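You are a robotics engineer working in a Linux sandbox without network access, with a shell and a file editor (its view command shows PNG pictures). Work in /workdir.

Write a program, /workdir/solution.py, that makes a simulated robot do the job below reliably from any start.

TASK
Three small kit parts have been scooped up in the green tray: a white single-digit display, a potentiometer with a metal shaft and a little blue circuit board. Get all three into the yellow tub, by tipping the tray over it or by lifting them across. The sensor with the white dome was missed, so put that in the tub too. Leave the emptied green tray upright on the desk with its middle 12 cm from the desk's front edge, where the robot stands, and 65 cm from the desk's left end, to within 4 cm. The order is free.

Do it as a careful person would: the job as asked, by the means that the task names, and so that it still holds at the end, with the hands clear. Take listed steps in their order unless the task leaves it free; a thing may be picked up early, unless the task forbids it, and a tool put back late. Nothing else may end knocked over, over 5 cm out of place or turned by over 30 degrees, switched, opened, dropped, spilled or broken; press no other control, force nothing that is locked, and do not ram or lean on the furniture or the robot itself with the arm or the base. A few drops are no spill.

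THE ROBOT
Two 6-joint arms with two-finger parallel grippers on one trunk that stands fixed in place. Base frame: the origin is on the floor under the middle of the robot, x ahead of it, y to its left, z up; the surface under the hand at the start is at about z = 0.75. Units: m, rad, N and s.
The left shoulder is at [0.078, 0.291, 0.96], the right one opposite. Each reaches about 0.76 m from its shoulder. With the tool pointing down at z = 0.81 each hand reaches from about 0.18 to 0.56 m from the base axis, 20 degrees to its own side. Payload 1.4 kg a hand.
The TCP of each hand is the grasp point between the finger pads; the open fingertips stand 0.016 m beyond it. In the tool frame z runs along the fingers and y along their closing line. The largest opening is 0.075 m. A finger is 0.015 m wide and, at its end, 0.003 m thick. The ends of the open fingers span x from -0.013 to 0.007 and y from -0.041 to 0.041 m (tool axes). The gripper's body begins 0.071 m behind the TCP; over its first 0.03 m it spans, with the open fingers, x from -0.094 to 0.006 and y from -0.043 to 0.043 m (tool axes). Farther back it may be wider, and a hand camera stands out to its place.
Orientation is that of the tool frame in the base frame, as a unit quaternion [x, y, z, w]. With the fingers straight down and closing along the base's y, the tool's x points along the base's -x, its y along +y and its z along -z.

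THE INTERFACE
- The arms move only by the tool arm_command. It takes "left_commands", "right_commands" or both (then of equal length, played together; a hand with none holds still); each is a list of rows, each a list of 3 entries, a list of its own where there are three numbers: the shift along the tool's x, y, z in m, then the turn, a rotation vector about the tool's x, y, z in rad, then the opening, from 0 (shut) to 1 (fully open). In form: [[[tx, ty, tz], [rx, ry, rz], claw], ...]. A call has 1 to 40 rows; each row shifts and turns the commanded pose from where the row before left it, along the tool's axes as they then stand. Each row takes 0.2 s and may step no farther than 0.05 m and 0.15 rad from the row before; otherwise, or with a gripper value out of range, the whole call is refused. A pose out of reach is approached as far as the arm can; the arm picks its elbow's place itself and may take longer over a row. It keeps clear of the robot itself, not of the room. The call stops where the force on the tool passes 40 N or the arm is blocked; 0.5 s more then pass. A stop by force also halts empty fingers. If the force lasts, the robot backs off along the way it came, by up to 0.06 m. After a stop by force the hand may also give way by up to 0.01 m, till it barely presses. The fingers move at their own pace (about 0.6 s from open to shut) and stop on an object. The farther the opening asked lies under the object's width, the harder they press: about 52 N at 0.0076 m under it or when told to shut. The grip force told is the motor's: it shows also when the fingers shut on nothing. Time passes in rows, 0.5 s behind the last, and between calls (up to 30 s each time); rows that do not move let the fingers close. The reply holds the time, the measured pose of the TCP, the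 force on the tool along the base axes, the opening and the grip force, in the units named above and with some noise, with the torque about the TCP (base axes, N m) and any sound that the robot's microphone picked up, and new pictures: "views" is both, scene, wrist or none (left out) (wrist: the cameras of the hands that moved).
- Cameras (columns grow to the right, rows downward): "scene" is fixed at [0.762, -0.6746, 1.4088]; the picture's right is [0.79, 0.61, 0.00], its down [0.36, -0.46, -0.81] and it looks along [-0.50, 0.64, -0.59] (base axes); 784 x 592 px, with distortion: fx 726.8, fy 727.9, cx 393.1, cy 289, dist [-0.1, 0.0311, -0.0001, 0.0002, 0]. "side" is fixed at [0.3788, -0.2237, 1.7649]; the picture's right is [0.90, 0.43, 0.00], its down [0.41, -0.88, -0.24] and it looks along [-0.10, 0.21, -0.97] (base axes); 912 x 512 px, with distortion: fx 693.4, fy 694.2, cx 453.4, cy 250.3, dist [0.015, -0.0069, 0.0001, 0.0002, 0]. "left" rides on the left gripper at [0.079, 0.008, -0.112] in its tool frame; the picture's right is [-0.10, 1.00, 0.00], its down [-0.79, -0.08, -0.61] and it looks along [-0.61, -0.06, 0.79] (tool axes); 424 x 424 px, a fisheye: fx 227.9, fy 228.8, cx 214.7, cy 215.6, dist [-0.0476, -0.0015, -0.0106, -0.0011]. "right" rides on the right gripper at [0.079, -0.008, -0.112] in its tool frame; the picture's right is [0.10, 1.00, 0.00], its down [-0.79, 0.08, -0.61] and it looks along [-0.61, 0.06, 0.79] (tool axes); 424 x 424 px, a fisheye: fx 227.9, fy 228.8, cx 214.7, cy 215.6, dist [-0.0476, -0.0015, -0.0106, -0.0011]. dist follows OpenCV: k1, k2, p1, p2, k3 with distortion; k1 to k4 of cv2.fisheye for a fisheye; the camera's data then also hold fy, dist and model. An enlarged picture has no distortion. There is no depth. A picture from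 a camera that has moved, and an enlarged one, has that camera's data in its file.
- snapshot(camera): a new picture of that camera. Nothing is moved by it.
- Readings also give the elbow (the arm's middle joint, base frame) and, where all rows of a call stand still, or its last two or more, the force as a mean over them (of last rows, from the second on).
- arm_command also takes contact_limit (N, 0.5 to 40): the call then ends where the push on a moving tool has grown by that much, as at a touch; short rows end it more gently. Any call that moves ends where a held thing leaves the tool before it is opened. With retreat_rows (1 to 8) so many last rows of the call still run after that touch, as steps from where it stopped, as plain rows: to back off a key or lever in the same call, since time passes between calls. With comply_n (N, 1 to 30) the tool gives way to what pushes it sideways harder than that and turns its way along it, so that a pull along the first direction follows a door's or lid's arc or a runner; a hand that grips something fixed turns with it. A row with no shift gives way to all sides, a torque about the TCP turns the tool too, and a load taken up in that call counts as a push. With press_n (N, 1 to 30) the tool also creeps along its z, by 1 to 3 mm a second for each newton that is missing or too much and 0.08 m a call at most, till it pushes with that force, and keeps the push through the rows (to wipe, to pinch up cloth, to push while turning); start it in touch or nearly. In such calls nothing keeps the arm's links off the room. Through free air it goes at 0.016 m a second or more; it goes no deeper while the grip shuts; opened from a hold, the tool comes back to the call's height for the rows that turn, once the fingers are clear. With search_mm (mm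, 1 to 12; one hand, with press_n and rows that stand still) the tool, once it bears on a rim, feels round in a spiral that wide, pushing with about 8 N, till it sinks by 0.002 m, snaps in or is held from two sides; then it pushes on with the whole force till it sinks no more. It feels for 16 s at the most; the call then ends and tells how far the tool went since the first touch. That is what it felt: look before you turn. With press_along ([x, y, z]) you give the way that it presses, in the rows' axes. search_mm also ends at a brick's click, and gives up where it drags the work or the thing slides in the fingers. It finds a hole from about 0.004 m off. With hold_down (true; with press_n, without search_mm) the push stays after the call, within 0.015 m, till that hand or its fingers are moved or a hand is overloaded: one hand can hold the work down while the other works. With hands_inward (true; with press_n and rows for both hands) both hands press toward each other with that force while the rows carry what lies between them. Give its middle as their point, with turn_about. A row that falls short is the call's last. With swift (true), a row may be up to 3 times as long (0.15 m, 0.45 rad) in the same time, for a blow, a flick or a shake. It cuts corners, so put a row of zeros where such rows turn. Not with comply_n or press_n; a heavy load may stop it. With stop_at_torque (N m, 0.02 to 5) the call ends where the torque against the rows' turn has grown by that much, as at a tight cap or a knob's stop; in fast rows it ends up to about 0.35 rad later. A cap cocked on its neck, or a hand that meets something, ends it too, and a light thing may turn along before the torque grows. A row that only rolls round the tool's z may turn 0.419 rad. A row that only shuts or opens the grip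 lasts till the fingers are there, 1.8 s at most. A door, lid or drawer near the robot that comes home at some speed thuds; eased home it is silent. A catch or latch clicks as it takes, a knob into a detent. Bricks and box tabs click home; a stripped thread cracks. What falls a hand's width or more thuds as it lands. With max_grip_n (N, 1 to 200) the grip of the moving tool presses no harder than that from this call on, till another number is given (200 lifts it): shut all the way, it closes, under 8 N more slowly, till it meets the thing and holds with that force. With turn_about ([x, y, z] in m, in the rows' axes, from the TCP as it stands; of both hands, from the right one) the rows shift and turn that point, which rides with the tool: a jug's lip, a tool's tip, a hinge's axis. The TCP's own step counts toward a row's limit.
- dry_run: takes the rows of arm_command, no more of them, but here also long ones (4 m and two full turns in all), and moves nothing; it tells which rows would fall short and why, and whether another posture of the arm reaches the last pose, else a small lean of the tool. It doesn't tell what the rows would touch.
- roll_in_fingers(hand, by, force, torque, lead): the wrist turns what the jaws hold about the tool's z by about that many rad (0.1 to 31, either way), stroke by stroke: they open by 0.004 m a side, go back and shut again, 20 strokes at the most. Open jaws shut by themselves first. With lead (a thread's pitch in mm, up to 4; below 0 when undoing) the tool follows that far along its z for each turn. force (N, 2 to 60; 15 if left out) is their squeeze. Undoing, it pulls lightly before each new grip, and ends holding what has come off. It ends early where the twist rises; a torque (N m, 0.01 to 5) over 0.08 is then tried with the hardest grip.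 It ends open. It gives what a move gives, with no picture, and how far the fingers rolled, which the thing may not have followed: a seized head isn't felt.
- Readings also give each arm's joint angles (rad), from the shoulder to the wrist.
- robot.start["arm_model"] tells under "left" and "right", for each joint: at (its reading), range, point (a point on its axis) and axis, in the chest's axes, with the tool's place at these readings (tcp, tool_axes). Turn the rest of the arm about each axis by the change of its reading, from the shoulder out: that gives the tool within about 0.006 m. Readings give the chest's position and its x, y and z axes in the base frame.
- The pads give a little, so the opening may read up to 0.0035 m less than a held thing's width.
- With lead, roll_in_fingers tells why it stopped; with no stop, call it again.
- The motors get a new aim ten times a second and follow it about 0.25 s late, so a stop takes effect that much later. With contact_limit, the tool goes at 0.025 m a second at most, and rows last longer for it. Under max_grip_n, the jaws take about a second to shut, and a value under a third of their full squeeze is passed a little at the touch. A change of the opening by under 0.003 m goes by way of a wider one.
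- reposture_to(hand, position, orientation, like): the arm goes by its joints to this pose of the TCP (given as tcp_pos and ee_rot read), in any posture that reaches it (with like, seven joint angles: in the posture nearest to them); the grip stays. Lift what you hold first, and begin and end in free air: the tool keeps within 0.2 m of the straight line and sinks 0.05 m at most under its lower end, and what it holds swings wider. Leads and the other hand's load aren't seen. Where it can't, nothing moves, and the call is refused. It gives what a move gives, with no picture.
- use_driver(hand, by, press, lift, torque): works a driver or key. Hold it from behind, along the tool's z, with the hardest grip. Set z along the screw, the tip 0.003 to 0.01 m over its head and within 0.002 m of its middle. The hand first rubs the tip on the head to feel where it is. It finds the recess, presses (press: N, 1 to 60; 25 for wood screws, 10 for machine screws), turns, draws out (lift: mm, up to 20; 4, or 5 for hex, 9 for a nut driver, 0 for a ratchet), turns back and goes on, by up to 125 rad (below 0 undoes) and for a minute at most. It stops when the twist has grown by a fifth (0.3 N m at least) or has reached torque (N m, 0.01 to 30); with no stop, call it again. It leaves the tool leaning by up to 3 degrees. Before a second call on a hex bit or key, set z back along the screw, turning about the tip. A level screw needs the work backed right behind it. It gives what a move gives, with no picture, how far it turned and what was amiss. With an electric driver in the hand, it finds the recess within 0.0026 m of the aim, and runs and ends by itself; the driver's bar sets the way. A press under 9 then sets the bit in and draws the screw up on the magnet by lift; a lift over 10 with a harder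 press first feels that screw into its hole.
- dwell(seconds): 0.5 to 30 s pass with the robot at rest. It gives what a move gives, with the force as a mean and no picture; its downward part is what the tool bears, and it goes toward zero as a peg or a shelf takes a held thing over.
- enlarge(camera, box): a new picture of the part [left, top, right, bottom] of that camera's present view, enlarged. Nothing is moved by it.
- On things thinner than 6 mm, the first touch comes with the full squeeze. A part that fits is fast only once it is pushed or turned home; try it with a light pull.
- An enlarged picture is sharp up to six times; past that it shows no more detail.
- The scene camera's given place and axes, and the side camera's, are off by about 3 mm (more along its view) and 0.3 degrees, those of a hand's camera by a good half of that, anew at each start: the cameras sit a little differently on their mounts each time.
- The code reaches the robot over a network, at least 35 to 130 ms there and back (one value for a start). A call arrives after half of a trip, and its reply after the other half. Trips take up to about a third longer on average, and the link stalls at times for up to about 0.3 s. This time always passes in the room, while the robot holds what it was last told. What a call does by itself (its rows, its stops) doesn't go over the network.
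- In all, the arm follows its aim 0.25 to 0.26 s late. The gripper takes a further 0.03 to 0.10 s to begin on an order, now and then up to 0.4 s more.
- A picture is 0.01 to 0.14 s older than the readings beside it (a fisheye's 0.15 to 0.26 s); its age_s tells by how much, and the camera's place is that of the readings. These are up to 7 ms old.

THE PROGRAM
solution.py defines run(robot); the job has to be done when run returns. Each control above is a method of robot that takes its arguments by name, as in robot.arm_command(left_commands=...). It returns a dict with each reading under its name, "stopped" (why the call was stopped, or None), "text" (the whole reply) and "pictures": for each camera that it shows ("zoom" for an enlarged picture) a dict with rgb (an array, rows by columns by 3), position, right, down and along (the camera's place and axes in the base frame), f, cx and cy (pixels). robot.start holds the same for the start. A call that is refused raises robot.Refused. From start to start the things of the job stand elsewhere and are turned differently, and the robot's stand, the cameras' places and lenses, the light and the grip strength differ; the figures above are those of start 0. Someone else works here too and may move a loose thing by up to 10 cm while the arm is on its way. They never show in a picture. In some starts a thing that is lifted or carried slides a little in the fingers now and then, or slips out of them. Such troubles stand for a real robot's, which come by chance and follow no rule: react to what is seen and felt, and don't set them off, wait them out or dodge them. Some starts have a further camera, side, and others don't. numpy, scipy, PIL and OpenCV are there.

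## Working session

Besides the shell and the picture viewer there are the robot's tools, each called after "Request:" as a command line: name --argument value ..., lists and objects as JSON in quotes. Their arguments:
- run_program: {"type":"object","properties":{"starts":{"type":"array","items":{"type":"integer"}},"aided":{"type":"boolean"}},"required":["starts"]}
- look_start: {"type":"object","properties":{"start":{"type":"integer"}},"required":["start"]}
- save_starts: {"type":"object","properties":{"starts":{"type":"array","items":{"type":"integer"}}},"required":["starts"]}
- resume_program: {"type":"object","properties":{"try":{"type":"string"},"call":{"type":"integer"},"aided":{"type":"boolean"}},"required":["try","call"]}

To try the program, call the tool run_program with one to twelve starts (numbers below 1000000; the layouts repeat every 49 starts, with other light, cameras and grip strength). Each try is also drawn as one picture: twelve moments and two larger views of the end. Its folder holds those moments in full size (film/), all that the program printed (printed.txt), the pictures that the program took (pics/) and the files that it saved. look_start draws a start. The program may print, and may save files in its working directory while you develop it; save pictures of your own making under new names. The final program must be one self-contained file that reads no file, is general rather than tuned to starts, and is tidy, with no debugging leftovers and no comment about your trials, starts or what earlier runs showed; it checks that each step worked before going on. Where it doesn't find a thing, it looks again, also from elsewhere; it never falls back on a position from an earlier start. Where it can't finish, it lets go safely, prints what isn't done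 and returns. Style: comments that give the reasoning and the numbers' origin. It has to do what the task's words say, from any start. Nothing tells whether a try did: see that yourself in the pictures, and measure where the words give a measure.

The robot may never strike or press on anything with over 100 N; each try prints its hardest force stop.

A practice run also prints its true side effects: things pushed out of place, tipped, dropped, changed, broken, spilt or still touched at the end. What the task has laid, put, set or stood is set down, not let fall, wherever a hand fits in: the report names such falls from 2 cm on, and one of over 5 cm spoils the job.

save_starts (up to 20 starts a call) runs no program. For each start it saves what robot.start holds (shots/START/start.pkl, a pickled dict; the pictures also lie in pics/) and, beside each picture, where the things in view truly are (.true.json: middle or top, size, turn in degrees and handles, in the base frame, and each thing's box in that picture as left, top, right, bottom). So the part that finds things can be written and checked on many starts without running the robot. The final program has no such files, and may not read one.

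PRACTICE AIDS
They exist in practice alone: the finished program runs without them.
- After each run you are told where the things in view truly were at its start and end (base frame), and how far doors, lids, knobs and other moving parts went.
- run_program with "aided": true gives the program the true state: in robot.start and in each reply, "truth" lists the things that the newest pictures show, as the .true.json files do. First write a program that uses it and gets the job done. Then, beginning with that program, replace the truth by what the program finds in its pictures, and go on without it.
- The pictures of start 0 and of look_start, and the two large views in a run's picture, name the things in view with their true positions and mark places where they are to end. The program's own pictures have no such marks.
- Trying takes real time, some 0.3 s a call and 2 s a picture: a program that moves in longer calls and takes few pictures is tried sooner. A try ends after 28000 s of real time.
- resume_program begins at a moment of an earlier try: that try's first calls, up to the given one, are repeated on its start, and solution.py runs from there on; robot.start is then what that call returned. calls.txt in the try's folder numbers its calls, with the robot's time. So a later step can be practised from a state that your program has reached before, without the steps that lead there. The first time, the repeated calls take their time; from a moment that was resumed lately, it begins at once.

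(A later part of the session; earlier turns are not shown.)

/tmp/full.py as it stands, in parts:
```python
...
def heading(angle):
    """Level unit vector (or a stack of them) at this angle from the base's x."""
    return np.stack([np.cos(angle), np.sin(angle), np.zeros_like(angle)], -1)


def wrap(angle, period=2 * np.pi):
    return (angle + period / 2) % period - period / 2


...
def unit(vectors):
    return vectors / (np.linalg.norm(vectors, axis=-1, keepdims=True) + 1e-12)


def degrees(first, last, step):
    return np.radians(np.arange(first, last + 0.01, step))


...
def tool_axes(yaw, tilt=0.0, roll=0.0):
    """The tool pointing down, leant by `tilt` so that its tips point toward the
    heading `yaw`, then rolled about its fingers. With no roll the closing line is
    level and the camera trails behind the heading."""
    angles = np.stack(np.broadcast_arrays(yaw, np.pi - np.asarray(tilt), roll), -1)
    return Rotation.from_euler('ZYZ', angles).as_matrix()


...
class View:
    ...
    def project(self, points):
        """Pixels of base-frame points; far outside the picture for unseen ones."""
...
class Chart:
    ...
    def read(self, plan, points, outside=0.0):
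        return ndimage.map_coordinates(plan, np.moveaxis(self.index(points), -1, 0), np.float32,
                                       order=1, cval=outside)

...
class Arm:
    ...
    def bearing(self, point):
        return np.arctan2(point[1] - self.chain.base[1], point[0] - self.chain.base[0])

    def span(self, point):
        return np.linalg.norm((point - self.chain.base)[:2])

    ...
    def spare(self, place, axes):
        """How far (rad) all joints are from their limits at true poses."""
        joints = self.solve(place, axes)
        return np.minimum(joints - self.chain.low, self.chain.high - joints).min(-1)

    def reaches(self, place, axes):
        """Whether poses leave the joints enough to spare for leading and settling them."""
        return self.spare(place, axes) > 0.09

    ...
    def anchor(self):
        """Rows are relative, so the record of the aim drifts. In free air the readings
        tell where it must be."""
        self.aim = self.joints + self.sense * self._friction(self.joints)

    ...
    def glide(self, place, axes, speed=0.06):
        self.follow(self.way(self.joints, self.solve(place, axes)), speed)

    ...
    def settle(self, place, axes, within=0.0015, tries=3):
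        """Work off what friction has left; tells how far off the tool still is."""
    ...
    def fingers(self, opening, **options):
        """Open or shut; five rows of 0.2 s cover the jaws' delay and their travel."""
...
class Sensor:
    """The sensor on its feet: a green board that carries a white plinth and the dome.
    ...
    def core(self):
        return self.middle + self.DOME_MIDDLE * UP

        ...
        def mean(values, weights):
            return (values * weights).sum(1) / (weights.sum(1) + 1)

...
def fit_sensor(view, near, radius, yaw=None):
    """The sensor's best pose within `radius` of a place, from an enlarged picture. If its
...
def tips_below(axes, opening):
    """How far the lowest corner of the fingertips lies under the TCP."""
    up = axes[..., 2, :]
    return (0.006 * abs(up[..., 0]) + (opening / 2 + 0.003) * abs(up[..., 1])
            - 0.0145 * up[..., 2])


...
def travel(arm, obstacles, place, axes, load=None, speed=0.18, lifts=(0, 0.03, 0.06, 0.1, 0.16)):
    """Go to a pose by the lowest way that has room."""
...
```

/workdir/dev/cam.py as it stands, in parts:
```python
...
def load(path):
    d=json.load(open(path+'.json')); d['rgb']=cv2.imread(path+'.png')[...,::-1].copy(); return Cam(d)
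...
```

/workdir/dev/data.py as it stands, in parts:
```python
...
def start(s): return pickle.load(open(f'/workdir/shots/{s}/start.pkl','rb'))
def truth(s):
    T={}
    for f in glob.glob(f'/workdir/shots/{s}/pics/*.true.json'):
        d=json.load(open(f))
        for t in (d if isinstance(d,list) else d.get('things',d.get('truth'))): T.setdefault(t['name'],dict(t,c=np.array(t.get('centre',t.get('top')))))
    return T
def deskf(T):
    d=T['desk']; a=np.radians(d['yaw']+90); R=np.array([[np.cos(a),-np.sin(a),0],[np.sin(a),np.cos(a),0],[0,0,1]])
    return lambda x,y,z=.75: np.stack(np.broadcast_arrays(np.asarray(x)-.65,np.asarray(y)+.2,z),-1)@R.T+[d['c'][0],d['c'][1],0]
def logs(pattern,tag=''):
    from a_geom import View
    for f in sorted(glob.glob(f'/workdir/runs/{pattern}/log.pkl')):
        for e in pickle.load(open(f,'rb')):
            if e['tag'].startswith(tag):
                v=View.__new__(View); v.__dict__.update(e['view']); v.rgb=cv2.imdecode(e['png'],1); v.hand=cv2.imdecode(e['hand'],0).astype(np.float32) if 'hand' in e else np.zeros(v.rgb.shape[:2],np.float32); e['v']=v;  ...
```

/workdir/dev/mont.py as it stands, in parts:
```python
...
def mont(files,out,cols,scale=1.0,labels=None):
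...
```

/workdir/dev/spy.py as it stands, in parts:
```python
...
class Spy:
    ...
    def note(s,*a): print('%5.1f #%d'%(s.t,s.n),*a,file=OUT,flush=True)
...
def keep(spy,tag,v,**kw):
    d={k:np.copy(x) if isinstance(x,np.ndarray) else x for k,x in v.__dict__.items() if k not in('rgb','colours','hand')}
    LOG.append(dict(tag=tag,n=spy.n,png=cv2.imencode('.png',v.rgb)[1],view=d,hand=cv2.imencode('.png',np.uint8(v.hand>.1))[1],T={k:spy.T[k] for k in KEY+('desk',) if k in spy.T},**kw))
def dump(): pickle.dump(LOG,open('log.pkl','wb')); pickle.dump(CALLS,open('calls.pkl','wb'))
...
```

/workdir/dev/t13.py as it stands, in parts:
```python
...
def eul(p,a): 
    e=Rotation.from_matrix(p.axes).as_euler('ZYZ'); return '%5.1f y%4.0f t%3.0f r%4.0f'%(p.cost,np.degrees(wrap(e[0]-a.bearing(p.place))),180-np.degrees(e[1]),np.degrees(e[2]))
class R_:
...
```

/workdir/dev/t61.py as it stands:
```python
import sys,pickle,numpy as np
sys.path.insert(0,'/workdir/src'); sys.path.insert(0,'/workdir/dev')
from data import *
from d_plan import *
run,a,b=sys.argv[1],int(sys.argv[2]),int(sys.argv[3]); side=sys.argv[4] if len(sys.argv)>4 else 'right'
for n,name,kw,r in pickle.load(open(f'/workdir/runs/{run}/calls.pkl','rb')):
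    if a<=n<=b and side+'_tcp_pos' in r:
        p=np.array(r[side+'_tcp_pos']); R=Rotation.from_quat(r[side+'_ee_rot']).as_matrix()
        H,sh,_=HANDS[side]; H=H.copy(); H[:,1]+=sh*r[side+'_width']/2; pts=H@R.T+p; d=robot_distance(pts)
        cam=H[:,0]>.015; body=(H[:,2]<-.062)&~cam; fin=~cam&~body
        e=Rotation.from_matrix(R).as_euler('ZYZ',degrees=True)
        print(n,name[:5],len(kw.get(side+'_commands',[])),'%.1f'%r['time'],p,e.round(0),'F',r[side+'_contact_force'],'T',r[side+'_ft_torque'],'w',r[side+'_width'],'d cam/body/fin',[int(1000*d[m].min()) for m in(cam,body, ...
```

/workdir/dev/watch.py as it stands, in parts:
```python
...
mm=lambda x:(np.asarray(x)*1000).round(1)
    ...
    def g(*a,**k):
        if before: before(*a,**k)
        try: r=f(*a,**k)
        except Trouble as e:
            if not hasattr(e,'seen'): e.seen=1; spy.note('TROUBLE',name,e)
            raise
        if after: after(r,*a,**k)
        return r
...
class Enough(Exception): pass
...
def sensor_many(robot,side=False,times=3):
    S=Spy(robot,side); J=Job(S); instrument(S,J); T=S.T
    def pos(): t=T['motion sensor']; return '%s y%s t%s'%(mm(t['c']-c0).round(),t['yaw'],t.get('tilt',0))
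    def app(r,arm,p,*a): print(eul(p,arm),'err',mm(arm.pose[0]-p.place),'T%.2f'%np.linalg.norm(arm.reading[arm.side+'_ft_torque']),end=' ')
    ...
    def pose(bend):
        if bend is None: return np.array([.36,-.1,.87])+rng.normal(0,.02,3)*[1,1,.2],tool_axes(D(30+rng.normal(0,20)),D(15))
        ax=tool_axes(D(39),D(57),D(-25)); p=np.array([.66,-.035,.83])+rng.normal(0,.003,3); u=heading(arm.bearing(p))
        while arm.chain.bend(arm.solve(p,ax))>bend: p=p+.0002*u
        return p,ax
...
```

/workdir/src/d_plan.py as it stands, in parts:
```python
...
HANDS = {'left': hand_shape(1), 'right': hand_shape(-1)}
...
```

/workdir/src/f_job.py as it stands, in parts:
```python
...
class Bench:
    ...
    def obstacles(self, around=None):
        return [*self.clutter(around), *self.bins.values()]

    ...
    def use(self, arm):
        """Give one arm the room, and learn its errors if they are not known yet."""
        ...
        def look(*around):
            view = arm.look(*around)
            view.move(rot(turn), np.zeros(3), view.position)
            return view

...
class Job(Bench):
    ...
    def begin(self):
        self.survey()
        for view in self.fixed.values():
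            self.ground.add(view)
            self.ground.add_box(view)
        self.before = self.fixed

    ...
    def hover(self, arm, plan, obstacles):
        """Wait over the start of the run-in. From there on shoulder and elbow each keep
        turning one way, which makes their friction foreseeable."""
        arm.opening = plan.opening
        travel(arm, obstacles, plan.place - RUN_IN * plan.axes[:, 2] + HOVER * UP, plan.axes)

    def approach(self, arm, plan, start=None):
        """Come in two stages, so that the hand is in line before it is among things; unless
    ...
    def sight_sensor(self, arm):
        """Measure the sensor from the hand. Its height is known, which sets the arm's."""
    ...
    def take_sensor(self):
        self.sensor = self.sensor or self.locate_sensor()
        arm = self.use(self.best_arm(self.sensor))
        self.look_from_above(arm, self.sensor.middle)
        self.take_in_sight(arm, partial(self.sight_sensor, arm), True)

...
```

View /tmp/a.png

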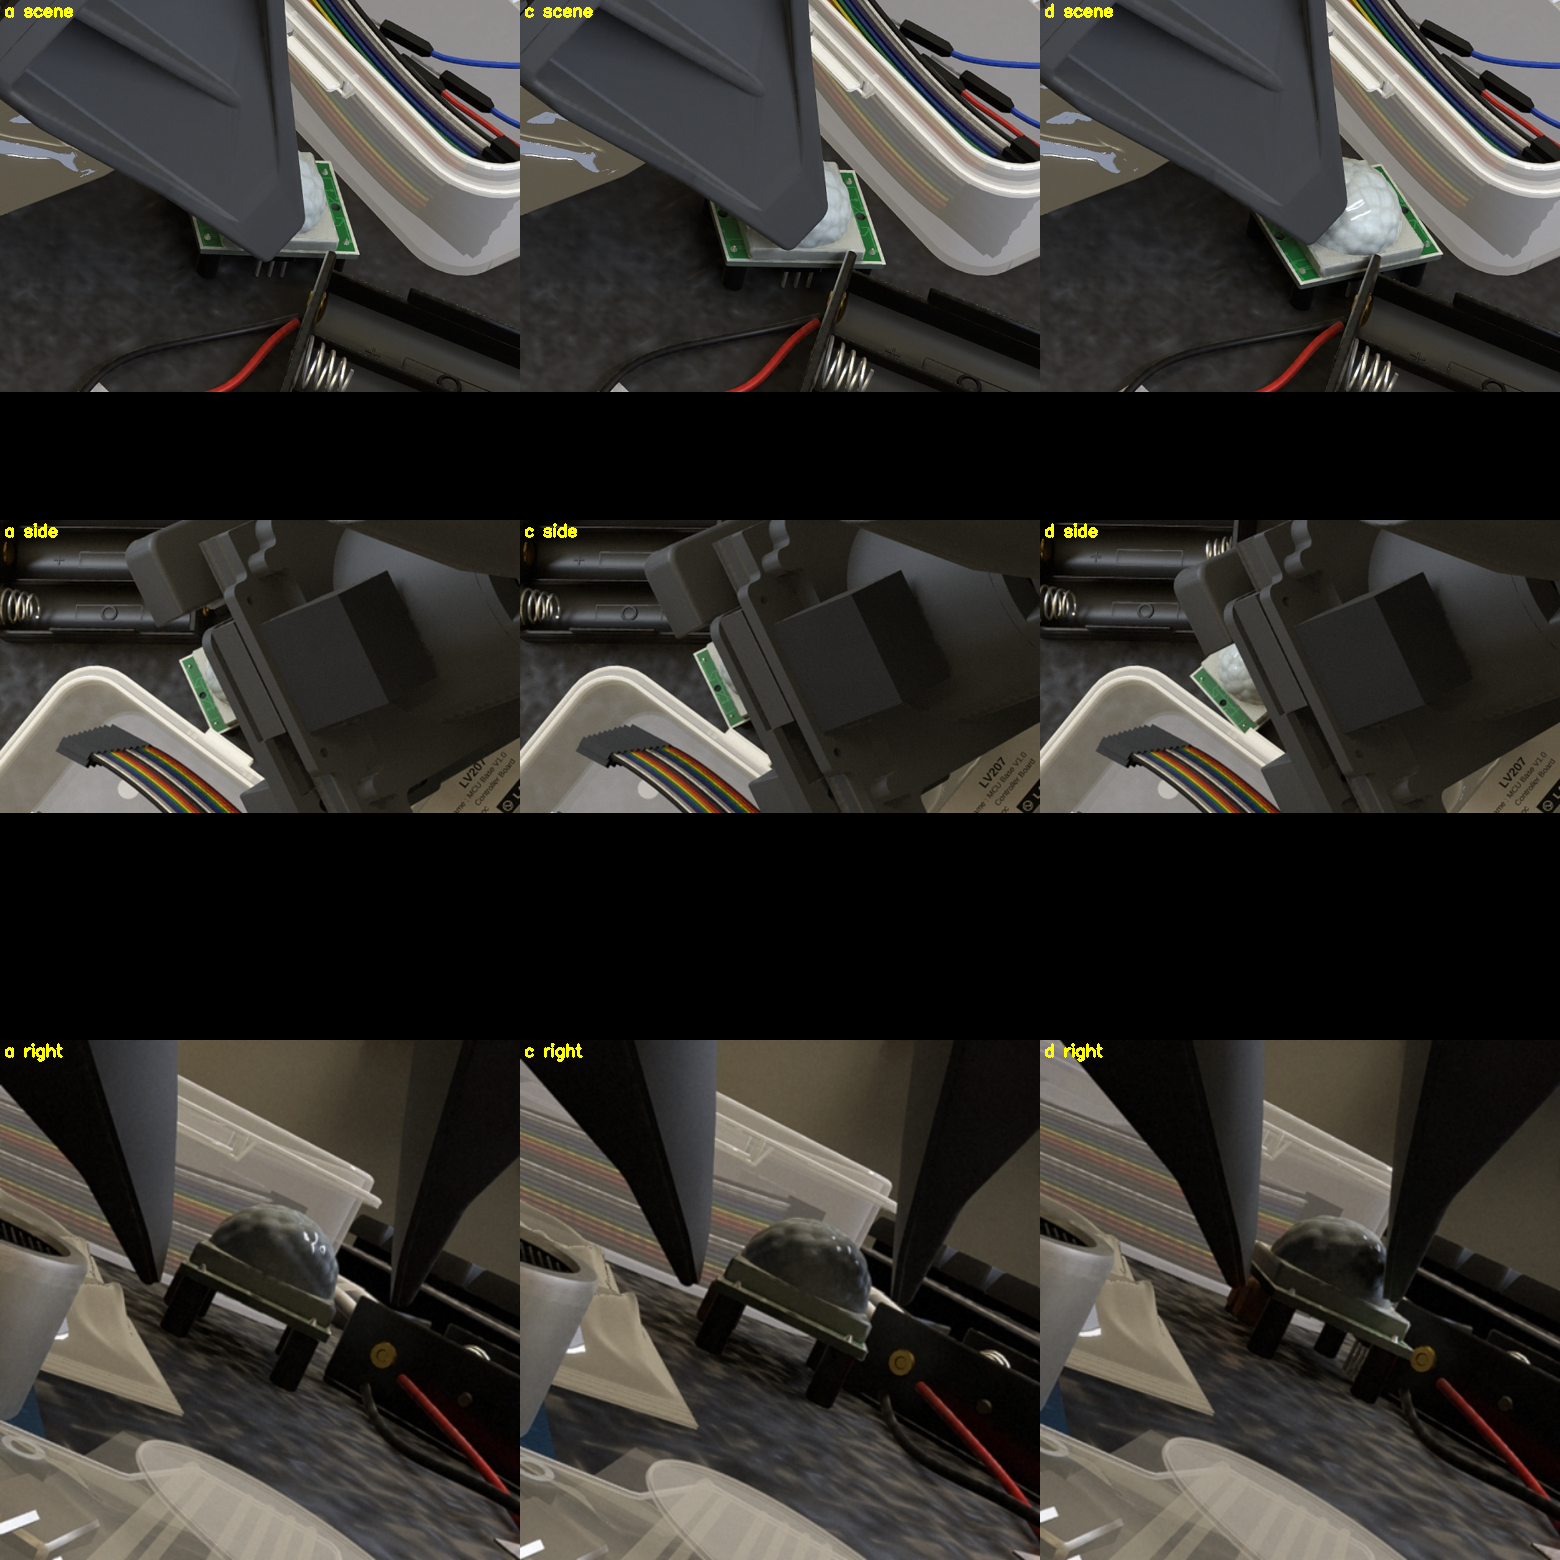

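```bash
cd /workdir/dev; cat > t74.py <<'E'
from t13 import *
import warnings; warnings.simplefilter('ignore')
D=np.radians
s=int(sys.argv[1]); st=start(s);T=truth(s);f=deskf(T); y0=D(T['desk']['yaw']+90); a=Arm(R_(st),'right')
S=Sensor(np.r_[f(.617,-.108,.7623),y0+D(-35)],1); b=a.bearing(S.middle); print('span',a.span(S.middle),'long axis rel',np.degrees(S.yaw+np.pi/2-b))
H0,sh,_=HANDS['right']
for yaw,roll in((15,-25),(32,0),(22,0),(15,0),(8,0),(0,0),(15,-12),(8,-12),(22,-10),(0,-15)):
  for h in(.002,.005):
    best=None
    for tilt in np.arange(45,70,.5):
        ax=tool_axes(b+D(yaw),D(tilt),D(roll)); c=ax[:,1]; o=.036
        fw=unit(np.cross(c,UP)); up=np.cross(fw,c); corner=ax@[.006,0,.0145]
        for F in np.arange(.012,-.03,-.0005):
            p=S.core+fw*F-corner; p=p+up*(.752+h+tips_below(ax,o)-p[2])/up[2]
            if a.spare(p,ax)>.025: break
        H=H0.copy(); H[:,1]+=sh*o/2; pts=H@ax.T+p; cz=pts[H[:,0]>.06][:,2].min()
        if cz<.763: break
        loc=(pts-S.middle)@rot(UP*y0); low=pts[:,2]<.79; wall=(.0235-np.tan(D(7))*loc[:,0]-loc[:,1])[low&(loc[:,0]>-.17)].min()
        hold=((np.array([.023,-.006])-loc[:,:2])@heading(D(29))[:2])[pts[:,2]<.769].min()
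        best='y%3d r%4d h%d tilt %.1f lowcorner %5.1f core(x,z) %s slope %3.0f askew %3.0f wall %.0f holder %.0f cam %s'%(yaw,roll,h*1000,tilt,F*1000,((S.core-p)@ax*1000).round(1)[[0,2]],np.degrees(np.arcsin(c[2])),np.degrees(wrap(np.arctan2(c[1],c[0])-S.yaw,np.pi)),wall*1000,hold*1000,(loc[H[:,0]>.06][:,:2].mean(0)*1000).round())
    print(best)
E
python t74.py 8
```

```text
span 0.7188752395235212 long axis rel 31.034274021455648
y 15 r -25 h2 tilt 57.5 lowcorner  -1.5 core(x,z) [ 1.8 13.4] slope -21 askew  -2 wall 6 holder 10 cam [ -92. -128.]
y 15 r -25 h5 tilt 58.5 lowcorner   2.5 core(x,z) [ 6.7 12. ] slope -21 askew  -2 wall 3 holder 11 cam [ -90. -124.]
y 32 r   0 h2 tilt 52.5 lowcorner -29.5 core(x,z) [-20.9  31. ] slope  -0 askew   1 wall 34 holder 27 cam [ -97. -157.]
y 32 r   0 h5 tilt 53.5 lowcorner -29.5 core(x,z) [-18.2  33.3] slope   0 askew   1 wall 34 holder 28 cam [ -97. -158.]
y 22 r   0 h2 tilt 52.5 lowcorner -29.5 core(x,z) [-20.9  31. ] slope   0 askew  -9 wall 29 holder 32 cam [-123. -138.]
y 22 r   0 h5 tilt 53.5 lowcorner -29.5 core(x,z) [-18.2  33.3] slope   0 askew  -9 wall 29 holder 32 cam [-123. -138.]
y 15 r   0 h2 tilt 52.5 lowcorner -26.5 core(x,z) [-19.1  28.6] slope   0 askew -16 wall 23 holder 32 cam [-136. -120.]
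y 15 r   0 h5 tilt 53.5 lowcorner -23.0 core(x,z) [-14.4  28.1] slope   0 askew -16 wall 20 holder 29 cam [-134. -118.]
y  8 r   0 h2 tilt 52.5 lowcorner -21.0 core(x,z) [-15.7  24.3] slope   0 askew -23 wall 15 holder 30 cam [-145. -100.]
y  8 r   0 h5 tilt 53.5 lowcorner -18.0 core(x,z) [-11.4  24. ] slope  -0 askew -23 wall 14 holder 27 cam [-143.  -98.]
y  0 r   0 h2 tilt 52.5 lowcorner -19.5 core(x,z) [-14.8  23.1] slope  -0 askew -31 wall 10 holder 28 cam [-156.  -78.]
y  0 r   0 h5 tilt 53.5 lowcorner -16.0 core(x,z) [-10.2  22.4] slope   0 askew -31 wall 9 holder 24 cam [-154.  -77.]
y 15 r -12 h2 tilt 54.0 lowcorner -18.5 core(x,z) [-11.4  24.7] slope -10 askew  -9 wall 19 holder 25 cam [-116. -129.]
y 15 r -12 h5 tilt 55.5 lowcorner -13.0 core(x,z) [-5.4 22.4] slope -10 askew  -9 wall 15 holder 21 cam [-113. -125.]
y  8 r -12 h2 tilt 54.0 lowcorner -14.5 core(x,z) [-9.  21.4] slope -10 askew -16 wall 12 holder 23 cam [-128. -112.]
y  8 r -12 h5 tilt 55.5 lowcorner  -9.5 core(x,z) [-3.4 19.5] slope -10 askew -16 wall 9 holder 20 cam [-125. -108.]
y 22 r -10 h2 tilt 54.0 lowcorner -27.5 core(x,z) [-17.1  31.6] slope  -8 askew  -3 wall 30 holder 31 cam [-108. -148.]
y 22 r -10 h5 tilt 55.0 lowcorner -23.5 core(x,z) [-12.   30.5] slope  -8 askew  -3 wall 27 holder 28 cam [-106. -145.]
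y  0 r -15 h2 tilt 55.0 lowcorner -10.5 core(x,z) [-5.8 18.9] slope -12 askew -22 wall 5 holder 21 cam [-137.  -95.]
y  0 r -15 h5 tilt 56.0 lowcorner  -7.0 core(x,z) [-1.2 18. ] slope -12 askew -23 wall 4 holder 18 cam [-134.  -92.]
```

```bash
cd /workdir/dev; cat >> watch.py <<'E'

def pinch_map(robot,trials,site=(.30,-.64)):
    """Carries the sensor to free wood and tries sloped pinches on it: (tilt, roll, core x, core z, askew) each."""
    S=Spy(robot,False); J=Job(S); T=S.T; D=np.radians; site=np.r_[site,.7603]
    def true(): t=T['motion sensor']; return t['c'].copy(),t['yaw'],t.get('tilt',0)
    try:
        J.begin(); arm=J.use(J.arms[1]); J.take_sensor(); g=J.load.grasp; s=J.sensor; Sensor.STANDING=.7603
        want=arm.bearing(site)+D(15)-np.pi/2
        def put(place,axes,s,opening,high):
            turn=rot(UP*wrap(want-s.yaw,np.pi)); p=site+turn@(place-s.middle); ax=turn@axes
            if high: travel(arm,J.obstacles(),p+CARRY*UP,ax,speed=.12)
            arm.glide(p+.008*UP,ax); arm.anchor(); arm.glide(p,ax,.03); arm.settle(p,ax); arm.fingers(opening); arm.glide(p+.03*UP-.02*ax[:,2],ax)
            J.sensor=Sensor(np.r_[site,want],1)
        put(g.place,g.axes,s,g.opening,True); J.load=None
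        for tilt,roll,cx,cz,askew in trials:
            arm.opening=.05; p=J.sensor.middle; ax=tool_axes(arm.bearing(p)+D(5),D(35)); travel(arm,[],p-ax@[.04,0,.09],ax)
            s=J.sight_sensor(arm); c0,y0,t0=true()
            if t0: print('tilted'); break
            def plan(s):
                ax=tool_axes(0,D(tilt),D(roll)); a=s.yaw+D(askew)-np.arctan2(ax[1,1],ax[0,1]); b=arm.bearing(s.middle); ax=rot(UP*(b+wrap(a-b,np.pi)))@ax
                e=(s.cloud-s.core)@ax[:,1]; return Plan(0,s.core+ax[:,1]*(e.min()+e.max())/2-ax@[cx/1000,0,cz/1000],ax,np.ptp(e)+.010)
            J.hover(arm,plan(s),[]); s=J.sight_sensor(arm); pl=plan(s); h=pl.place[2]-tips_below(pl.axes,pl.opening)-.75
            e=J.approach(arm,pl); rel=(s.core-arm.pose[0])@arm.pose[1]*1000
            keep(S,'final',arm.look(s.middle,.04),trial=(tilt,roll,cx,cz),pose=arm.pose,sensor=(s.middle,s.yaw))
            w=arm.fingers(0.,max_grip_n=20); row='t%d r%d a%d core %d,%d got %.1f,%.1f h%.1f w%.1f'%(tilt,roll,askew,cx,cz,rel[0],rel[2],h*1000,w*1000)
            try:
                if w>.01:
                    up=pl.place+.012*UP; arm.glide(up,pl.axes); arm.glide(up-.03*heading(arm.bearing(up)),pl.axes,.12); arm.glide(up,pl.axes,.12)
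            except Trouble as t: row+=' LEFT'
            arm.look(s.middle,.04); c,y,t=true(); held=arm.width>.01
            u=heading(s.yaw+np.pi/2); u=u*np.sign(u@heading(arm.bearing(c))); d=(c-c0-(arm.pose[0]-pl.place)*held)
            row+=' %s w%.1f fwd %.0f up %.0f turn %.0f tilt %s'%('HELD' if held else 'lost',arm.width*1000,d@u*1000,d[2]*1000,np.degrees(wrap(D(y-y0))),t); S.note(row); print(row)
            if held: put(pl.place,pl.axes,s,pl.opening,False)
            else:
                arm.fingers(pl.opening); arm.glide(pl.place+.03*UP-.02*pl.axes[:,2],pl.axes); J.sensor=Sensor(np.r_[c[:2],.7603,s.yaw],1)
                if np.linalg.norm(c[:2]-site[:2])>.03 or abs(wrap(s.yaw+D(y-y0)-want,np.pi))>.6:
                    J.ground.bare[:]|=np.linalg.norm(WORKSPACE.xy-site[:2],axis=-1)<.2; J.shun.clear(); J.take_sensor(); g=J.load.grasp; put(g.place,g.axes,J.sensor,g.opening,True); J.load=None
    except Exception: S.note(traceback.format_exc()); print('CRASH',traceback.format_exc()[-300:])
    dump()
E
cat > ../solution.py <<'E'
import sys; sys.path.insert(0,'/workdir/dev')
import watch
T=[(58,-25,x,z,0) for z in(6,8,10,12) for x in(3,6,9)]+[(61,-35,x,z,0) for z in(4,7,10,12) for x in(6,9,12)]
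def run(robot): watch.pinch_map(robot,T)
E
```

```text
(no output)
```

Request:
run_program --starts '[0]' --aided true

```text
start 0: the program ran to its end; ended at 95 s after 50 calls; force stops 1, the hardest at 40 N; side effects: none; picture: runs/037_start0/film.png
truly, at the start (base frame, m): motion sensor middle [0.619, -0.107, 0.764], turned -34.0 degrees; spent cell tub top [0.281, -0.13, 0.752], turned 21.0 degrees; motor driver board middle [0.437, 0.1, 0.76], turned -90.0 degrees; single-digit display middle [0.375, 0.097, 0.759], turned -90.0 degrees; potentiometer middle [0.406, 0.105, 0.762], turned -90.0 degrees; parts tray middle [0.392, 0.11, 0.763], turned 0.0 degrees; desk middle [0.65, -0.2, 0.375], turned -90.0 degrees; remote right key middle [0.515, -0.37, 0.759], slid to -0.0 (shut 0.0, open 0.0); remote three key middle [0.511, -0.352, 0.759], slid to -0.0 (shut 0.0, open 0.0); remote six key middle [0.509, -0.342, 0.759], slid to -0.0 (shut 0.0, open 0.0); remote nine key middle [0.506, -0.332, 0.759], slid to -0.0 (shut 0.0, open 0.0); remote hash key middle [0.504, -0.322, 0.759], slid to -0.0 (shut 0.0, open 0.0); remote up key middle [0.529, -0.378, 0.759], slid to -0.0 (shut 0.0, open 0.0); remote ok key middle [0.526, -0.368, 0.759], slid to -0.0 (shut 0.0, open 0.0); remote down key middle [0.524, -0.359, 0.759], slid to -0.0 (shut 0.0, open 0.0); remote two key middle [0.521, -0.349, 0.759], slid to -0.0 (shut 0.0, open 0.0)
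truly, at the end (base frame, m): motion sensor middle [0.364, -0.661, 0.762], turned 93.0 degrees; spent cell tub top [0.281, -0.13, 0.752], turned 21.0 degrees; motor driver board middle [0.437, 0.1, 0.76], turned -90.0 degrees; single-digit display middle [0.375, 0.097, 0.759], turned -90.0 degrees; potentiometer middle [0.406, 0.105, 0.762], turned -90.0 degrees; parts tray middle [0.392, 0.11, 0.763], turned 0.0 degrees; desk middle [0.65, -0.2, 0.375], turned -90.0 degrees; fan rig switch middle [0.499, -0.67, 0.779], slid to 0.0 (shut 0.0, open 0.008); speed knob middle [0.495, -0.756, 0.782], turned to 0.0 degrees (shut 0.0, open 270.0); fan rig middle [0.52, -0.71, 0.783], turned -90.0 degrees; fresh alkaline cell middle [0.558, -0.49, 0.761], turned -90.0 degrees; cell tester middle [0.515, -0.84, 0.763], turned -90.0 degrees; fresh alkaline cell middle [0.574, -0.49, 0.761], turned -90.0 degrees; fresh alkaline cell middle [0.592, -0.49, 0.761], turned -90.0 degrees; tray of fresh cells middle [0.6, -0.49, 0.76], turned -90.0 degrees; remote right key middle [0.515, -0.37, 0.759], slid to -0.0 (shut 0.0, open 0.0)
truly, parts that move: remote right key slides from 0 (shut) to 0 (open) mm: -0 at the start, -0 to -0 on the way, -0 at the end; remote three key slides from 0 (shut) to 0 (open) mm: -0 at the start, -0 to -0 on the way, -0 at the end; remote six key slides from 0 (shut) to 0 (open) mm: -0 at the start, -0 to -0 on the way, -0 at the end; remote nine key slides from 0 (shut) to 0 (open) mm: -0 at the start, -0 to -0 on the way, -0 at the end; remote hash key slides from 0 (shut) to 0 (open) mm: -0 at the start, -0 to -0 on the way, -0 at the end; remote up key slides from 0 (shut) to 0 (open) mm: -0 at the start, -0 to -0 on the way, -0 at the end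; remote ok key slides from 0 (shut) to 0 (open) mm: -0 at the start, -0 to -0 on the way, -0 at the end; remote down key slides from 0 (shut) to 0 (open) mm: -0 at the start, -0 to -0 on the way, -0 at the end
CRASH ck (most recent call last):
  File "/workdir/dev/watch.py", line 137, in pinch_map
    s=J.sight_sensor(arm); c0,y0,t0=true()
  File "/workdir/src/f_job.py", line 389, in sight_sensor
    raise Trouble('the sensor is not where it seemed to be')
b_arm.Trouble: the sensor is not where it seemed to be
```

```bash
cd /workdir/dev; cut -c1-260 ../runs/037_start0/notes.txt | head -20; python t61.py 037_start0 38 50 2>&1 | cut -c1-200
```

```text
 62.6 #35    MOVED motion sensor [ 0.619 -0.107  0.764] -> [ 0.625 -0.108  0.764] -33.0 0
 64.0 #36    MOVED motion sensor [ 0.625 -0.108  0.764] -> [ 0.617 -0.11   0.78 ] -33.0 0
 74.6 #38    MOVED motion sensor [ 0.616 -0.111  0.832] -> [ 0.485 -0.59   0.796] 155.0 28
 78.0 #39    MOVED motion sensor [ 0.485 -0.59   0.796] -> [ 0.365 -0.677  0.781] 100.0 35
 79.9 #40    MOVED motion sensor [ 0.365 -0.677  0.781] -> [ 0.368 -0.67   0.764] 100.0 12
 82.3 #41    FORCE [-0.6, 2.4, 19.4] [0.3706, -0.6721, 0.7747]
 83.3 #42    FORCE [3.9, -1.4, 19.8] [0.3696, -0.6711, 0.7734]
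 84.2 #43    FORCE [3.7, -1.6, 19.8] [0.3693, -0.6709, 0.7734]
 85.2 #44    FORCE [-1.3, 3.9, 20.4] [0.3699, -0.6719, 0.7743]
 86.0 #45    MOVED motion sensor [ 0.367 -0.67   0.764] -> [ 0.368 -0.677  0.766] 100.0 42
 86.0 #45    TEXT stopped in row 1 (right hand): the force on the tool passed its limit at 40 N (the readings are from after the stop); the commanded pose is now the measured one ['stopped in row 1 (right hand): the force on the tool passed its limit at 40 N (
 94.1 #48    MOVED motion sensor [ 0.368 -0.677  0.766] -> [ 0.364 -0.661  0.762] 93.0 0
 95.1 #50 Traceback (most recent call last):
  File "/workdir/dev/watch.py", line 137, in pinch_map
    s=J.sight_sensor(arm); c0,y0,t0=true()
  File "/workdir/src/f_job.py", line 389, in sight_sensor
    raise Trouble('the sensor is not where it seemed to be')
b_arm.Trouble: the sensor is not where it seemed to be

38 arm_c 40 74.6 [ 0.4865 -0.5823  0.8141] [-104.  162.   11.] F [1.7, 0.0, 0.5] T [0.01, 0.07, 0.05] w 0.0231 d cam/body/fin [344, 306, 313] elb 0.962 None
39 arm_c 14 78.0 [ 0.3706 -0.6786  0.8013] [165. 165. -26.] F [-3.9, 4.5, 0.9] T [-0.06, 0.0, 0.03] w 0.0231 d cam/body/fin [360, 265, 269] elb 0.62 None
40 arm_c 7 79.9 [ 0.3719 -0.6723  0.7777] [157. 164. -34.] F [-2.0, 3.0, 8.3] T [-0.08, 0.17, 0.02] w 0.0234 d cam/body/fin [359, 262, 267] elb 0.569 None
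41 arm_c 9 82.3 [ 0.3706 -0.6721  0.7747] [156. 164. -35.] F [-0.6, 2.4, 19.4] T [-0.22, -0.07, 0.01] w 0.0231 d cam/body/fin [358, 262, 266] elb 0.572 None
42 arm_c 2 83.3 [ 0.3696 -0.6711  0.7734] [156. 163. -35.] F [3.9, -1.4, 19.8] T [-0.25, -0.06, 0.01] w 0.0231 d cam/body/fin [357, 261, 265] elb 0.576 None
43 arm_c 2 84.2 [ 0.3693 -0.6709  0.7734] [156. 163. -35.] F [3.7, -1.6, 19.8] T [-0.2, -0.13, -0.03] w 0.0231 d cam/body/fin [357, 261, 265] elb 0.581 None
44 arm_c 2 85.2 [ 0.3699 -0.6719  0.7743] [156. 163. -35.] F [-1.3, 3.9, 20.4] T [-0.2, -0.21, -0.04] w 0.0231 d cam/body/fin [358, 261, 266] elb 0.574 None
45 arm_c 5 86.0 [ 0.3714 -0.6704  0.7739] [156. 163. -36.] F [1.6, 0.1, 0.7] T [0.04, -0.05, -0.02] w 0.0381 d cam/body/fin [358, 261, 259] elb 0.56 stopped in row 1 (right hand): the force
46 arm_c 5 87.6 [ 0.3712 -0.6705  0.7738] [156. 163. -35.] F [-0.2, 1.0, 0.4] T [0.03, -0.03, 0.0] w 0.0381 d cam/body/fin [358, 261, 259] elb 0.56 None
47 arm_c 2 88.7 [ 0.3688 -0.6706  0.7744] [160. 163. -32.] F [6.5, -9.1, -1.3] T [0.06, -0.11, 0.02] w 0.0381 d cam/body/fin [356, 260, 258] elb 0.592 None
48 arm_c 24 94.1 [ 0.2857 -0.6291  0.8568] [-51. 145.  -3.] F [0.4, 1.9, -1.7] T [-0.07, -0.04, -0.08] w 0.0501 d cam/body/fin [98, 182, 194] elb 2.14 None
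49 dwell 0 95.1 [ 0.2857 -0.6292  0.8569] [-51. 145.  -3.] F [0.9, 0.5, -1.3] T [-0.01, 0.0, 0.01] w 0.0501 d cam/body/fin [97, 182, 194] elb 2.14 None
```

View /workdir/runs/037_start0/film.png

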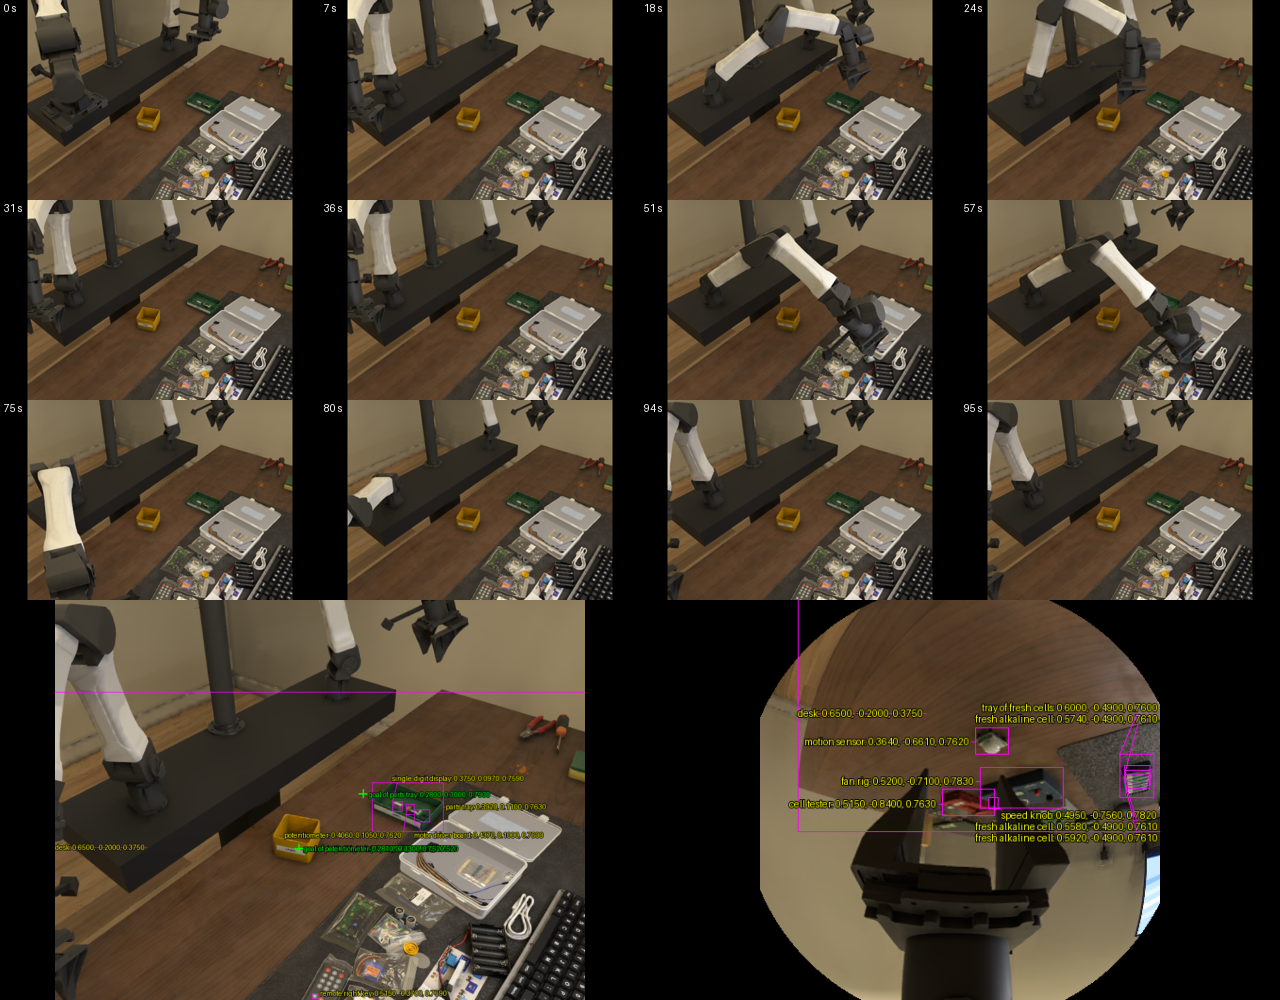

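```bash
cd /workdir/dev; python - <<'E'
s=open('watch.py').read()
s=s.replace("turn=rot(UP*wrap(want-s.yaw,np.pi)); p=site","sw=arm.bearing(site)-arm.bearing(s.middle); turn=rot(UP*(sw+wrap(want-s.yaw-sw,np.pi))); p=site")
s=s.replace("J.take_sensor(); g=J.load.grasp; s=J.sensor;","J.take_sensor(); g=J.load.grasp; s=J.sensor; print(eul(g,arm),mm((s.core-g.place)@g.axes));")
s=s.replace("if high: travel(arm,J.obstacles(),p+CARRY*UP,ax,speed=.12)","if high:\n                if not arm.reaches(p,ax): print('unreachable put'); turn=rot(UP*sw); p=site+turn@(place-s.middle); ax=turn@axes\n                travel(arm,J.obstacles(),p+CARRY*UP,ax,speed=.12)")
s=s.replace("site=(.30,-.64)","site=(.33,-.72)")
open('watch.py','w').write(s)
E
```

```text
(no output)
```

Request:
run_program --starts '[0]' --aided true

```text
start 0: the program ran to its end; ended at 302 s after 202 calls; force stops 0; side effects: none; picture: runs/038_start0/film.png
truly, at the start (base frame, m): motion sensor middle [0.619, -0.107, 0.764], turned -34.0 degrees; spent cell tub top [0.281, -0.13, 0.752], turned 21.0 degrees; motor driver board middle [0.437, 0.1, 0.76], turned -90.0 degrees; single-digit display middle [0.375, 0.097, 0.759], turned -90.0 degrees; potentiometer middle [0.406, 0.105, 0.762], turned -90.0 degrees; parts tray middle [0.392, 0.11, 0.763], turned 0.0 degrees; desk middle [0.65, -0.2, 0.375], turned -90.0 degrees; remote right key middle [0.515, -0.37, 0.759], slid to -0.0 (shut 0.0, open 0.0); remote three key middle [0.511, -0.352, 0.759], slid to -0.0 (shut 0.0, open 0.0); remote six key middle [0.509, -0.342, 0.759], slid to -0.0 (shut 0.0, open 0.0); remote nine key middle [0.506, -0.332, 0.759], slid to -0.0 (shut 0.0, open 0.0); remote hash key middle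 [0.504, -0.322, 0.759], slid to -0.0 (shut 0.0, open 0.0); remote up key middle [0.529, -0.378, 0.759], slid to -0.0 (shut 0.0, open 0.0); remote ok key middle [0.526, -0.368, 0.759], slid to -0.0 (shut 0.0, open 0.0); remote down key middle [0.524, -0.359, 0.759], slid to -0.0 (shut 0.0, open 0.0); remote two key middle [0.521, -0.349, 0.759], slid to -0.0 (shut 0.0, open 0.0)
truly, at the end (base frame, m): motion sensor middle [0.352, -0.739, 0.762], turned -59.0 degrees; spent cell tub top [0.281, -0.13, 0.752], turned 21.0 degrees; motor driver board middle [0.437, 0.1, 0.76], turned -90.0 degrees; single-digit display middle [0.375, 0.097, 0.759], turned -90.0 degrees; potentiometer middle [0.406, 0.105, 0.762], turned -90.0 degrees; parts tray middle [0.392, 0.11, 0.763], turned 0.0 degrees; desk middle [0.65, -0.2, 0.375], turned -90.0 degrees; speed knob middle [0.495, -0.756, 0.782], turned to 0.0 degrees (shut 0.0, open 270.0); fan rig switch middle [0.499, -0.67, 0.779], slid to 0.0 (shut 0.0, open 0.008); fan rig middle [0.52, -0.71, 0.783], turned -90.0 degrees; cell tester test button middle [0.478, -0.857, 0.773], slid to -0.0 (shut 0.0, open 0.002); cell tester middle [0.515, -0.84, 0.763], turned -90.0 degrees; tray of used cells middle [0.54, -0.935, 0.761], turned -90.0 degrees; fresh alkaline cell middle [0.558, -0.49, 0.761], turned -90.0 degrees; fresh alkaline cell middle [0.574, -0.49, 0.761], turned -90.0 degrees; fresh alkaline cell middle [0.592, -0.49, 0.761], turned -90.0 degrees
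truly, parts that move: remote right key slides from 0 (shut) to 0 (open) mm: -0 at the start, -0 to -0 on the way, -0 at the end; remote three key slides from 0 (shut) to 0 (open) mm: -0 at the start, -0 to -0 on the way, -0 at the end; remote six key slides from 0 (shut) to 0 (open) mm: -0 at the start, -0 to -0 on the way, -0 at the end; remote nine key slides from 0 (shut) to 0 (open) mm: -0 at the start, -0 to -0 on the way, -0 at the end; remote hash key slides from 0 (shut) to 0 (open) mm: -0 at the start, -0 to -0 on the way, -0 at the end; remote up key slides from 0 (shut) to 0 (open) mm: -0 at the start, -0 to -0 on the way, -0 at the end; remote ok key slides from 0 (shut) to 0 (open) mm: -0 at the start, -0 to -0 on the way, -0 at the end; remote down key slides from 0 (shut) to 0 (open) mm: -0 at the start, -0 to -0 on the way, -0 at the end
  3.3 y  36 t 43 r   0 [-4.1  0.   8.5]
t58 r-25 a0 core 3,6 got 2.2,5.5 h-1.9 w0.0 lost w0.0 fwd 9 up 0 turn 25 tilt 0
t58 r-25 a0 core 6,6 got 6.6,5.6 h-0.7 w23.7 HELD w23.1 fwd -0 up 0 turn 1 tilt 6
t58 r-25 a0 core 9,6 got 9.1,5.3 h2.4 w0.0 lost w0.0 fwd 11 up 0 turn 7 tilt 0
t58 r-25 a0 core 3,8 got 2.0,8.0 h-1.5 w0.0 lost w0.0 fwd 11 up 0 turn 19 tilt 0
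t58 r-25 a0 core 6,8 got 5.2,7.3 h0.1 w23.4 HELD w23.4 fwd -1 up 1 turn -1 tilt 3
t58 r-25 a0 core 9,8 got 9.2,8.9 h2.9 w0.0 lost w0.0 fwd 13 up 0 turn 10 tilt 0
t58 r-25 a0 core 3,10 got 3.1,9.5 h-1.3 w22.8 HELD w22.8 fwd 7 up 2 turn 2 tilt 4
CRASH ^^^^^^^^^^^^^^^^^^^^^
  File "/workdir/src/b_arm.py", line 196, in _send
    raise Trouble(f"the {self.side} arm was stopped: {self.reading['stopped']}")
b_arm.Trouble: the right arm was stopped: stopped in row 2 (right hand): the held thing left the tool; the commanded pose is now the measured one
```

```bash
cd /workdir/dev; cat > t75.py <<'E'
from t13 import *
import warnings; warnings.simplefilter('ignore')
ims=[];lab=[]
for e in logs(sys.argv[1],'final'):
    v=e['v']; im=np.ascontiguousarray(v.rgb[...,::-1]); im=np.uint8(255*(im/255)**.6); p,ax=e['pose']; S=Sensor(np.r_[e['sensor'][0],e['sensor'][1]],1)
    for q in v.project(S.cloud): cv2.circle(im,tuple(np.int32(q)),2,(0,0,255),-1)
    F=fit_sensor(v,S.middle,.008); 
    print(e['trial'],'refit',round(F.likeness,2),((F.middle-S.middle)@ax*1000).round(1),'true-believed',((e['T']['motion sensor']['c']-S.middle)*1000).round(0),'tilt',np.degrees(np.arccos(-ax[2,2])).round(1))
    ims.append(cv2.resize(im[::-1,::-1],(520,520))); lab.append(str(e['trial']))
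mont(ims[:6],'/tmp/a.png',3,1.0,lab[:6])
E
python t75.py 038_start0; grep -v MOVED ../runs/038_start0/notes.txt | cut -c1-200 | head -20; python t61.py 038_start0 57 66 | cut -c1-170
```

```text
(58, -25, 3, 6) refit 0.35 [-2.3  0.2 13.3] true-believed [ 11. -12.   2.] tilt 58.0
(58, -25, 6, 6) refit 0.22 [-3.2  1.9  8.2] true-believed [ 7. -4.  3.] tilt 58.1
(58, -25, 9, 6) refit 0.17 [-4.3 -0.3 11. ] true-believed [  5. -11.   2.] tilt 58.3
(58, -25, 3, 8) refit 0.27 [-2.2  1.2  7.9] true-believed [ 6. -8.  3.] tilt 57.7
(58, -25, 6, 8) refit 0.19 [-1.3 -1.4  7.4] true-believed [ 2. -7.  3.] tilt 57.8
(58, -25, 9, 8) refit 0.18 [-1.5 -0.1  7.3] true-believed [ 2. -8.  3.] tilt 58.6
(58, -25, 3, 10) refit 0.21 [-3.4  0.6  6.4] true-believed [ 2. -7.  4.] tilt 58.4
101.4 #60 t58 r-25 a0 core 3,6 got 2.2,5.5 h-1.9 w0.0 lost w0.0 fwd 9 up 0 turn 25 tilt 0
131.3 #83 t58 r-25 a0 core 6,6 got 6.6,5.6 h-0.7 w23.7 HELD w23.1 fwd -0 up 0 turn 1 tilt 6
155.5 #99    TEXT stopped in row 1 (right hand): the held thing left the tool; the commanded pose is now the measured one ['stopped in row 1 (right hand): the held thing left the tool; the commanded p
158.1 #102 t58 r-25 a0 core 9,6 got 9.1,5.3 h2.4 w0.0 lost w0.0 fwd 11 up 0 turn 7 tilt 0
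179.9 #118 t58 r-25 a0 core 3,8 got 2.0,8.0 h-1.5 w0.0 lost w0.0 fwd 11 up 0 turn 19 tilt 0
246.9 #161 t58 r-25 a0 core 6,8 got 5.2,7.3 h0.1 w23.4 HELD w23.4 fwd -1 up 1 turn -1 tilt 3
269.7 #177    TEXT stopped in row 3 (right hand): the held thing left the tool; the commanded pose is now the measured one ['stopped in row 3 (right hand): the held thing left the tool; the commanded 
272.3 #180 t58 r-25 a0 core 9,8 got 9.2,8.9 h2.9 w0.0 lost w0.0 fwd 13 up 0 turn 10 tilt 0
297.5 #199 t58 r-25 a0 core 3,10 got 3.1,9.5 h-1.3 w22.8 HELD w22.8 fwd 7 up 2 turn 2 tilt 4
301.9 #202    TEXT stopped in row 2 (right hand): the held thing left the tool; the commanded pose is now the measured one ['stopped in row 2 (right hand): the held thing left the tool; the commanded 
301.9 #202 Traceback (most recent call last):
  File "/workdir/dev/watch.py", line 155, in pinch_map
    if held: put(pl.place,pl.axes,s,pl.opening,False)
             ~~~^^^^^^^^^^^^^^^^^^^^^^^^^^^^^^^^^^^^^
  File "/workdir/dev/watch.py", line 134, in put
    arm.glide(p+.008*UP,ax); arm.anchor(); arm.glide(p,ax,.03); arm.settle(p,ax); arm.fingers(opening); arm.glide(p+.03*UP-.02*ax[:,2],ax)
                                                                ~~~~~~~~~~^^^^^^
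  File "/workdir/src/b_arm.py", line 284, in settle
    self._send([self.aim + step / 2, self.aim + step])
    ~~~~~~~~~~^^^^^^^^^^^^^^^^^^^^^^^^^^^^^^^^^^^^^^^^
58 arm_c 5 100.3 [ 0.3253 -0.7146  0.779 ] [-52. 121. -26.] F [-0.1, 0.1, 1.3] T [0.05, 0.01, 0.03] w 0.0 d cam/body/fin [192, 226, 266] elb 2.21 None
59 dwell 0 101.4 [ 0.3253 -0.7146  0.779 ] [-52. 121. -26.] F [-0.2, -0.3, 2.3] T [0.02, -0.01, 0.0] w 0.0 d cam/body/fin [192, 226, 266] elb 2.21 None
61 arm_c 5 103.3 [ 0.3254 -0.7145  0.7789] [-52. 121. -26.] F [-0.4, -0.3, 1.9] T [0.02, 0.01, 0.0] w 0.0351 d cam/body/fin [192, 226, 260] elb 2.21 None
62 arm_c 6 105.1 [ 0.3178 -0.7046  0.8244] [-52. 120. -26.] F [2.7, -1.3, -2.4] T [-0.07, -0.02, -0.02] w 0.0351 d cam/body/fin [180, 213, 248] elb 2.278 None
63 arm_c 11 107.8 [ 0.3316 -0.7317  0.8662] [-53. 143.  -2.] F [-2.0, 4.0, 1.1] T [-0.08, 0.02, -0.01] w 0.0501 d cam/body/fin [202, 288, 304] elb 1.604 None
64 dwell 0 108.9 [ 0.3316 -0.7318  0.8662] [-53. 143.  -2.] F [-2.7, 4.0, -0.4] T [-0.05, 0.02, -0.03] w 0.0501 d cam/body/fin [202, 288, 304] elb 1.602 None
66 arm_c 13 112.8 [ 0.3212 -0.7222  0.8233] [-31. 121. -27.] F [0.9, -1.1, 1.4] T [0.07, 0.05, -0.05] w 0.0351 d cam/body/fin [249, 232, 260] elb 2.131 None
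```

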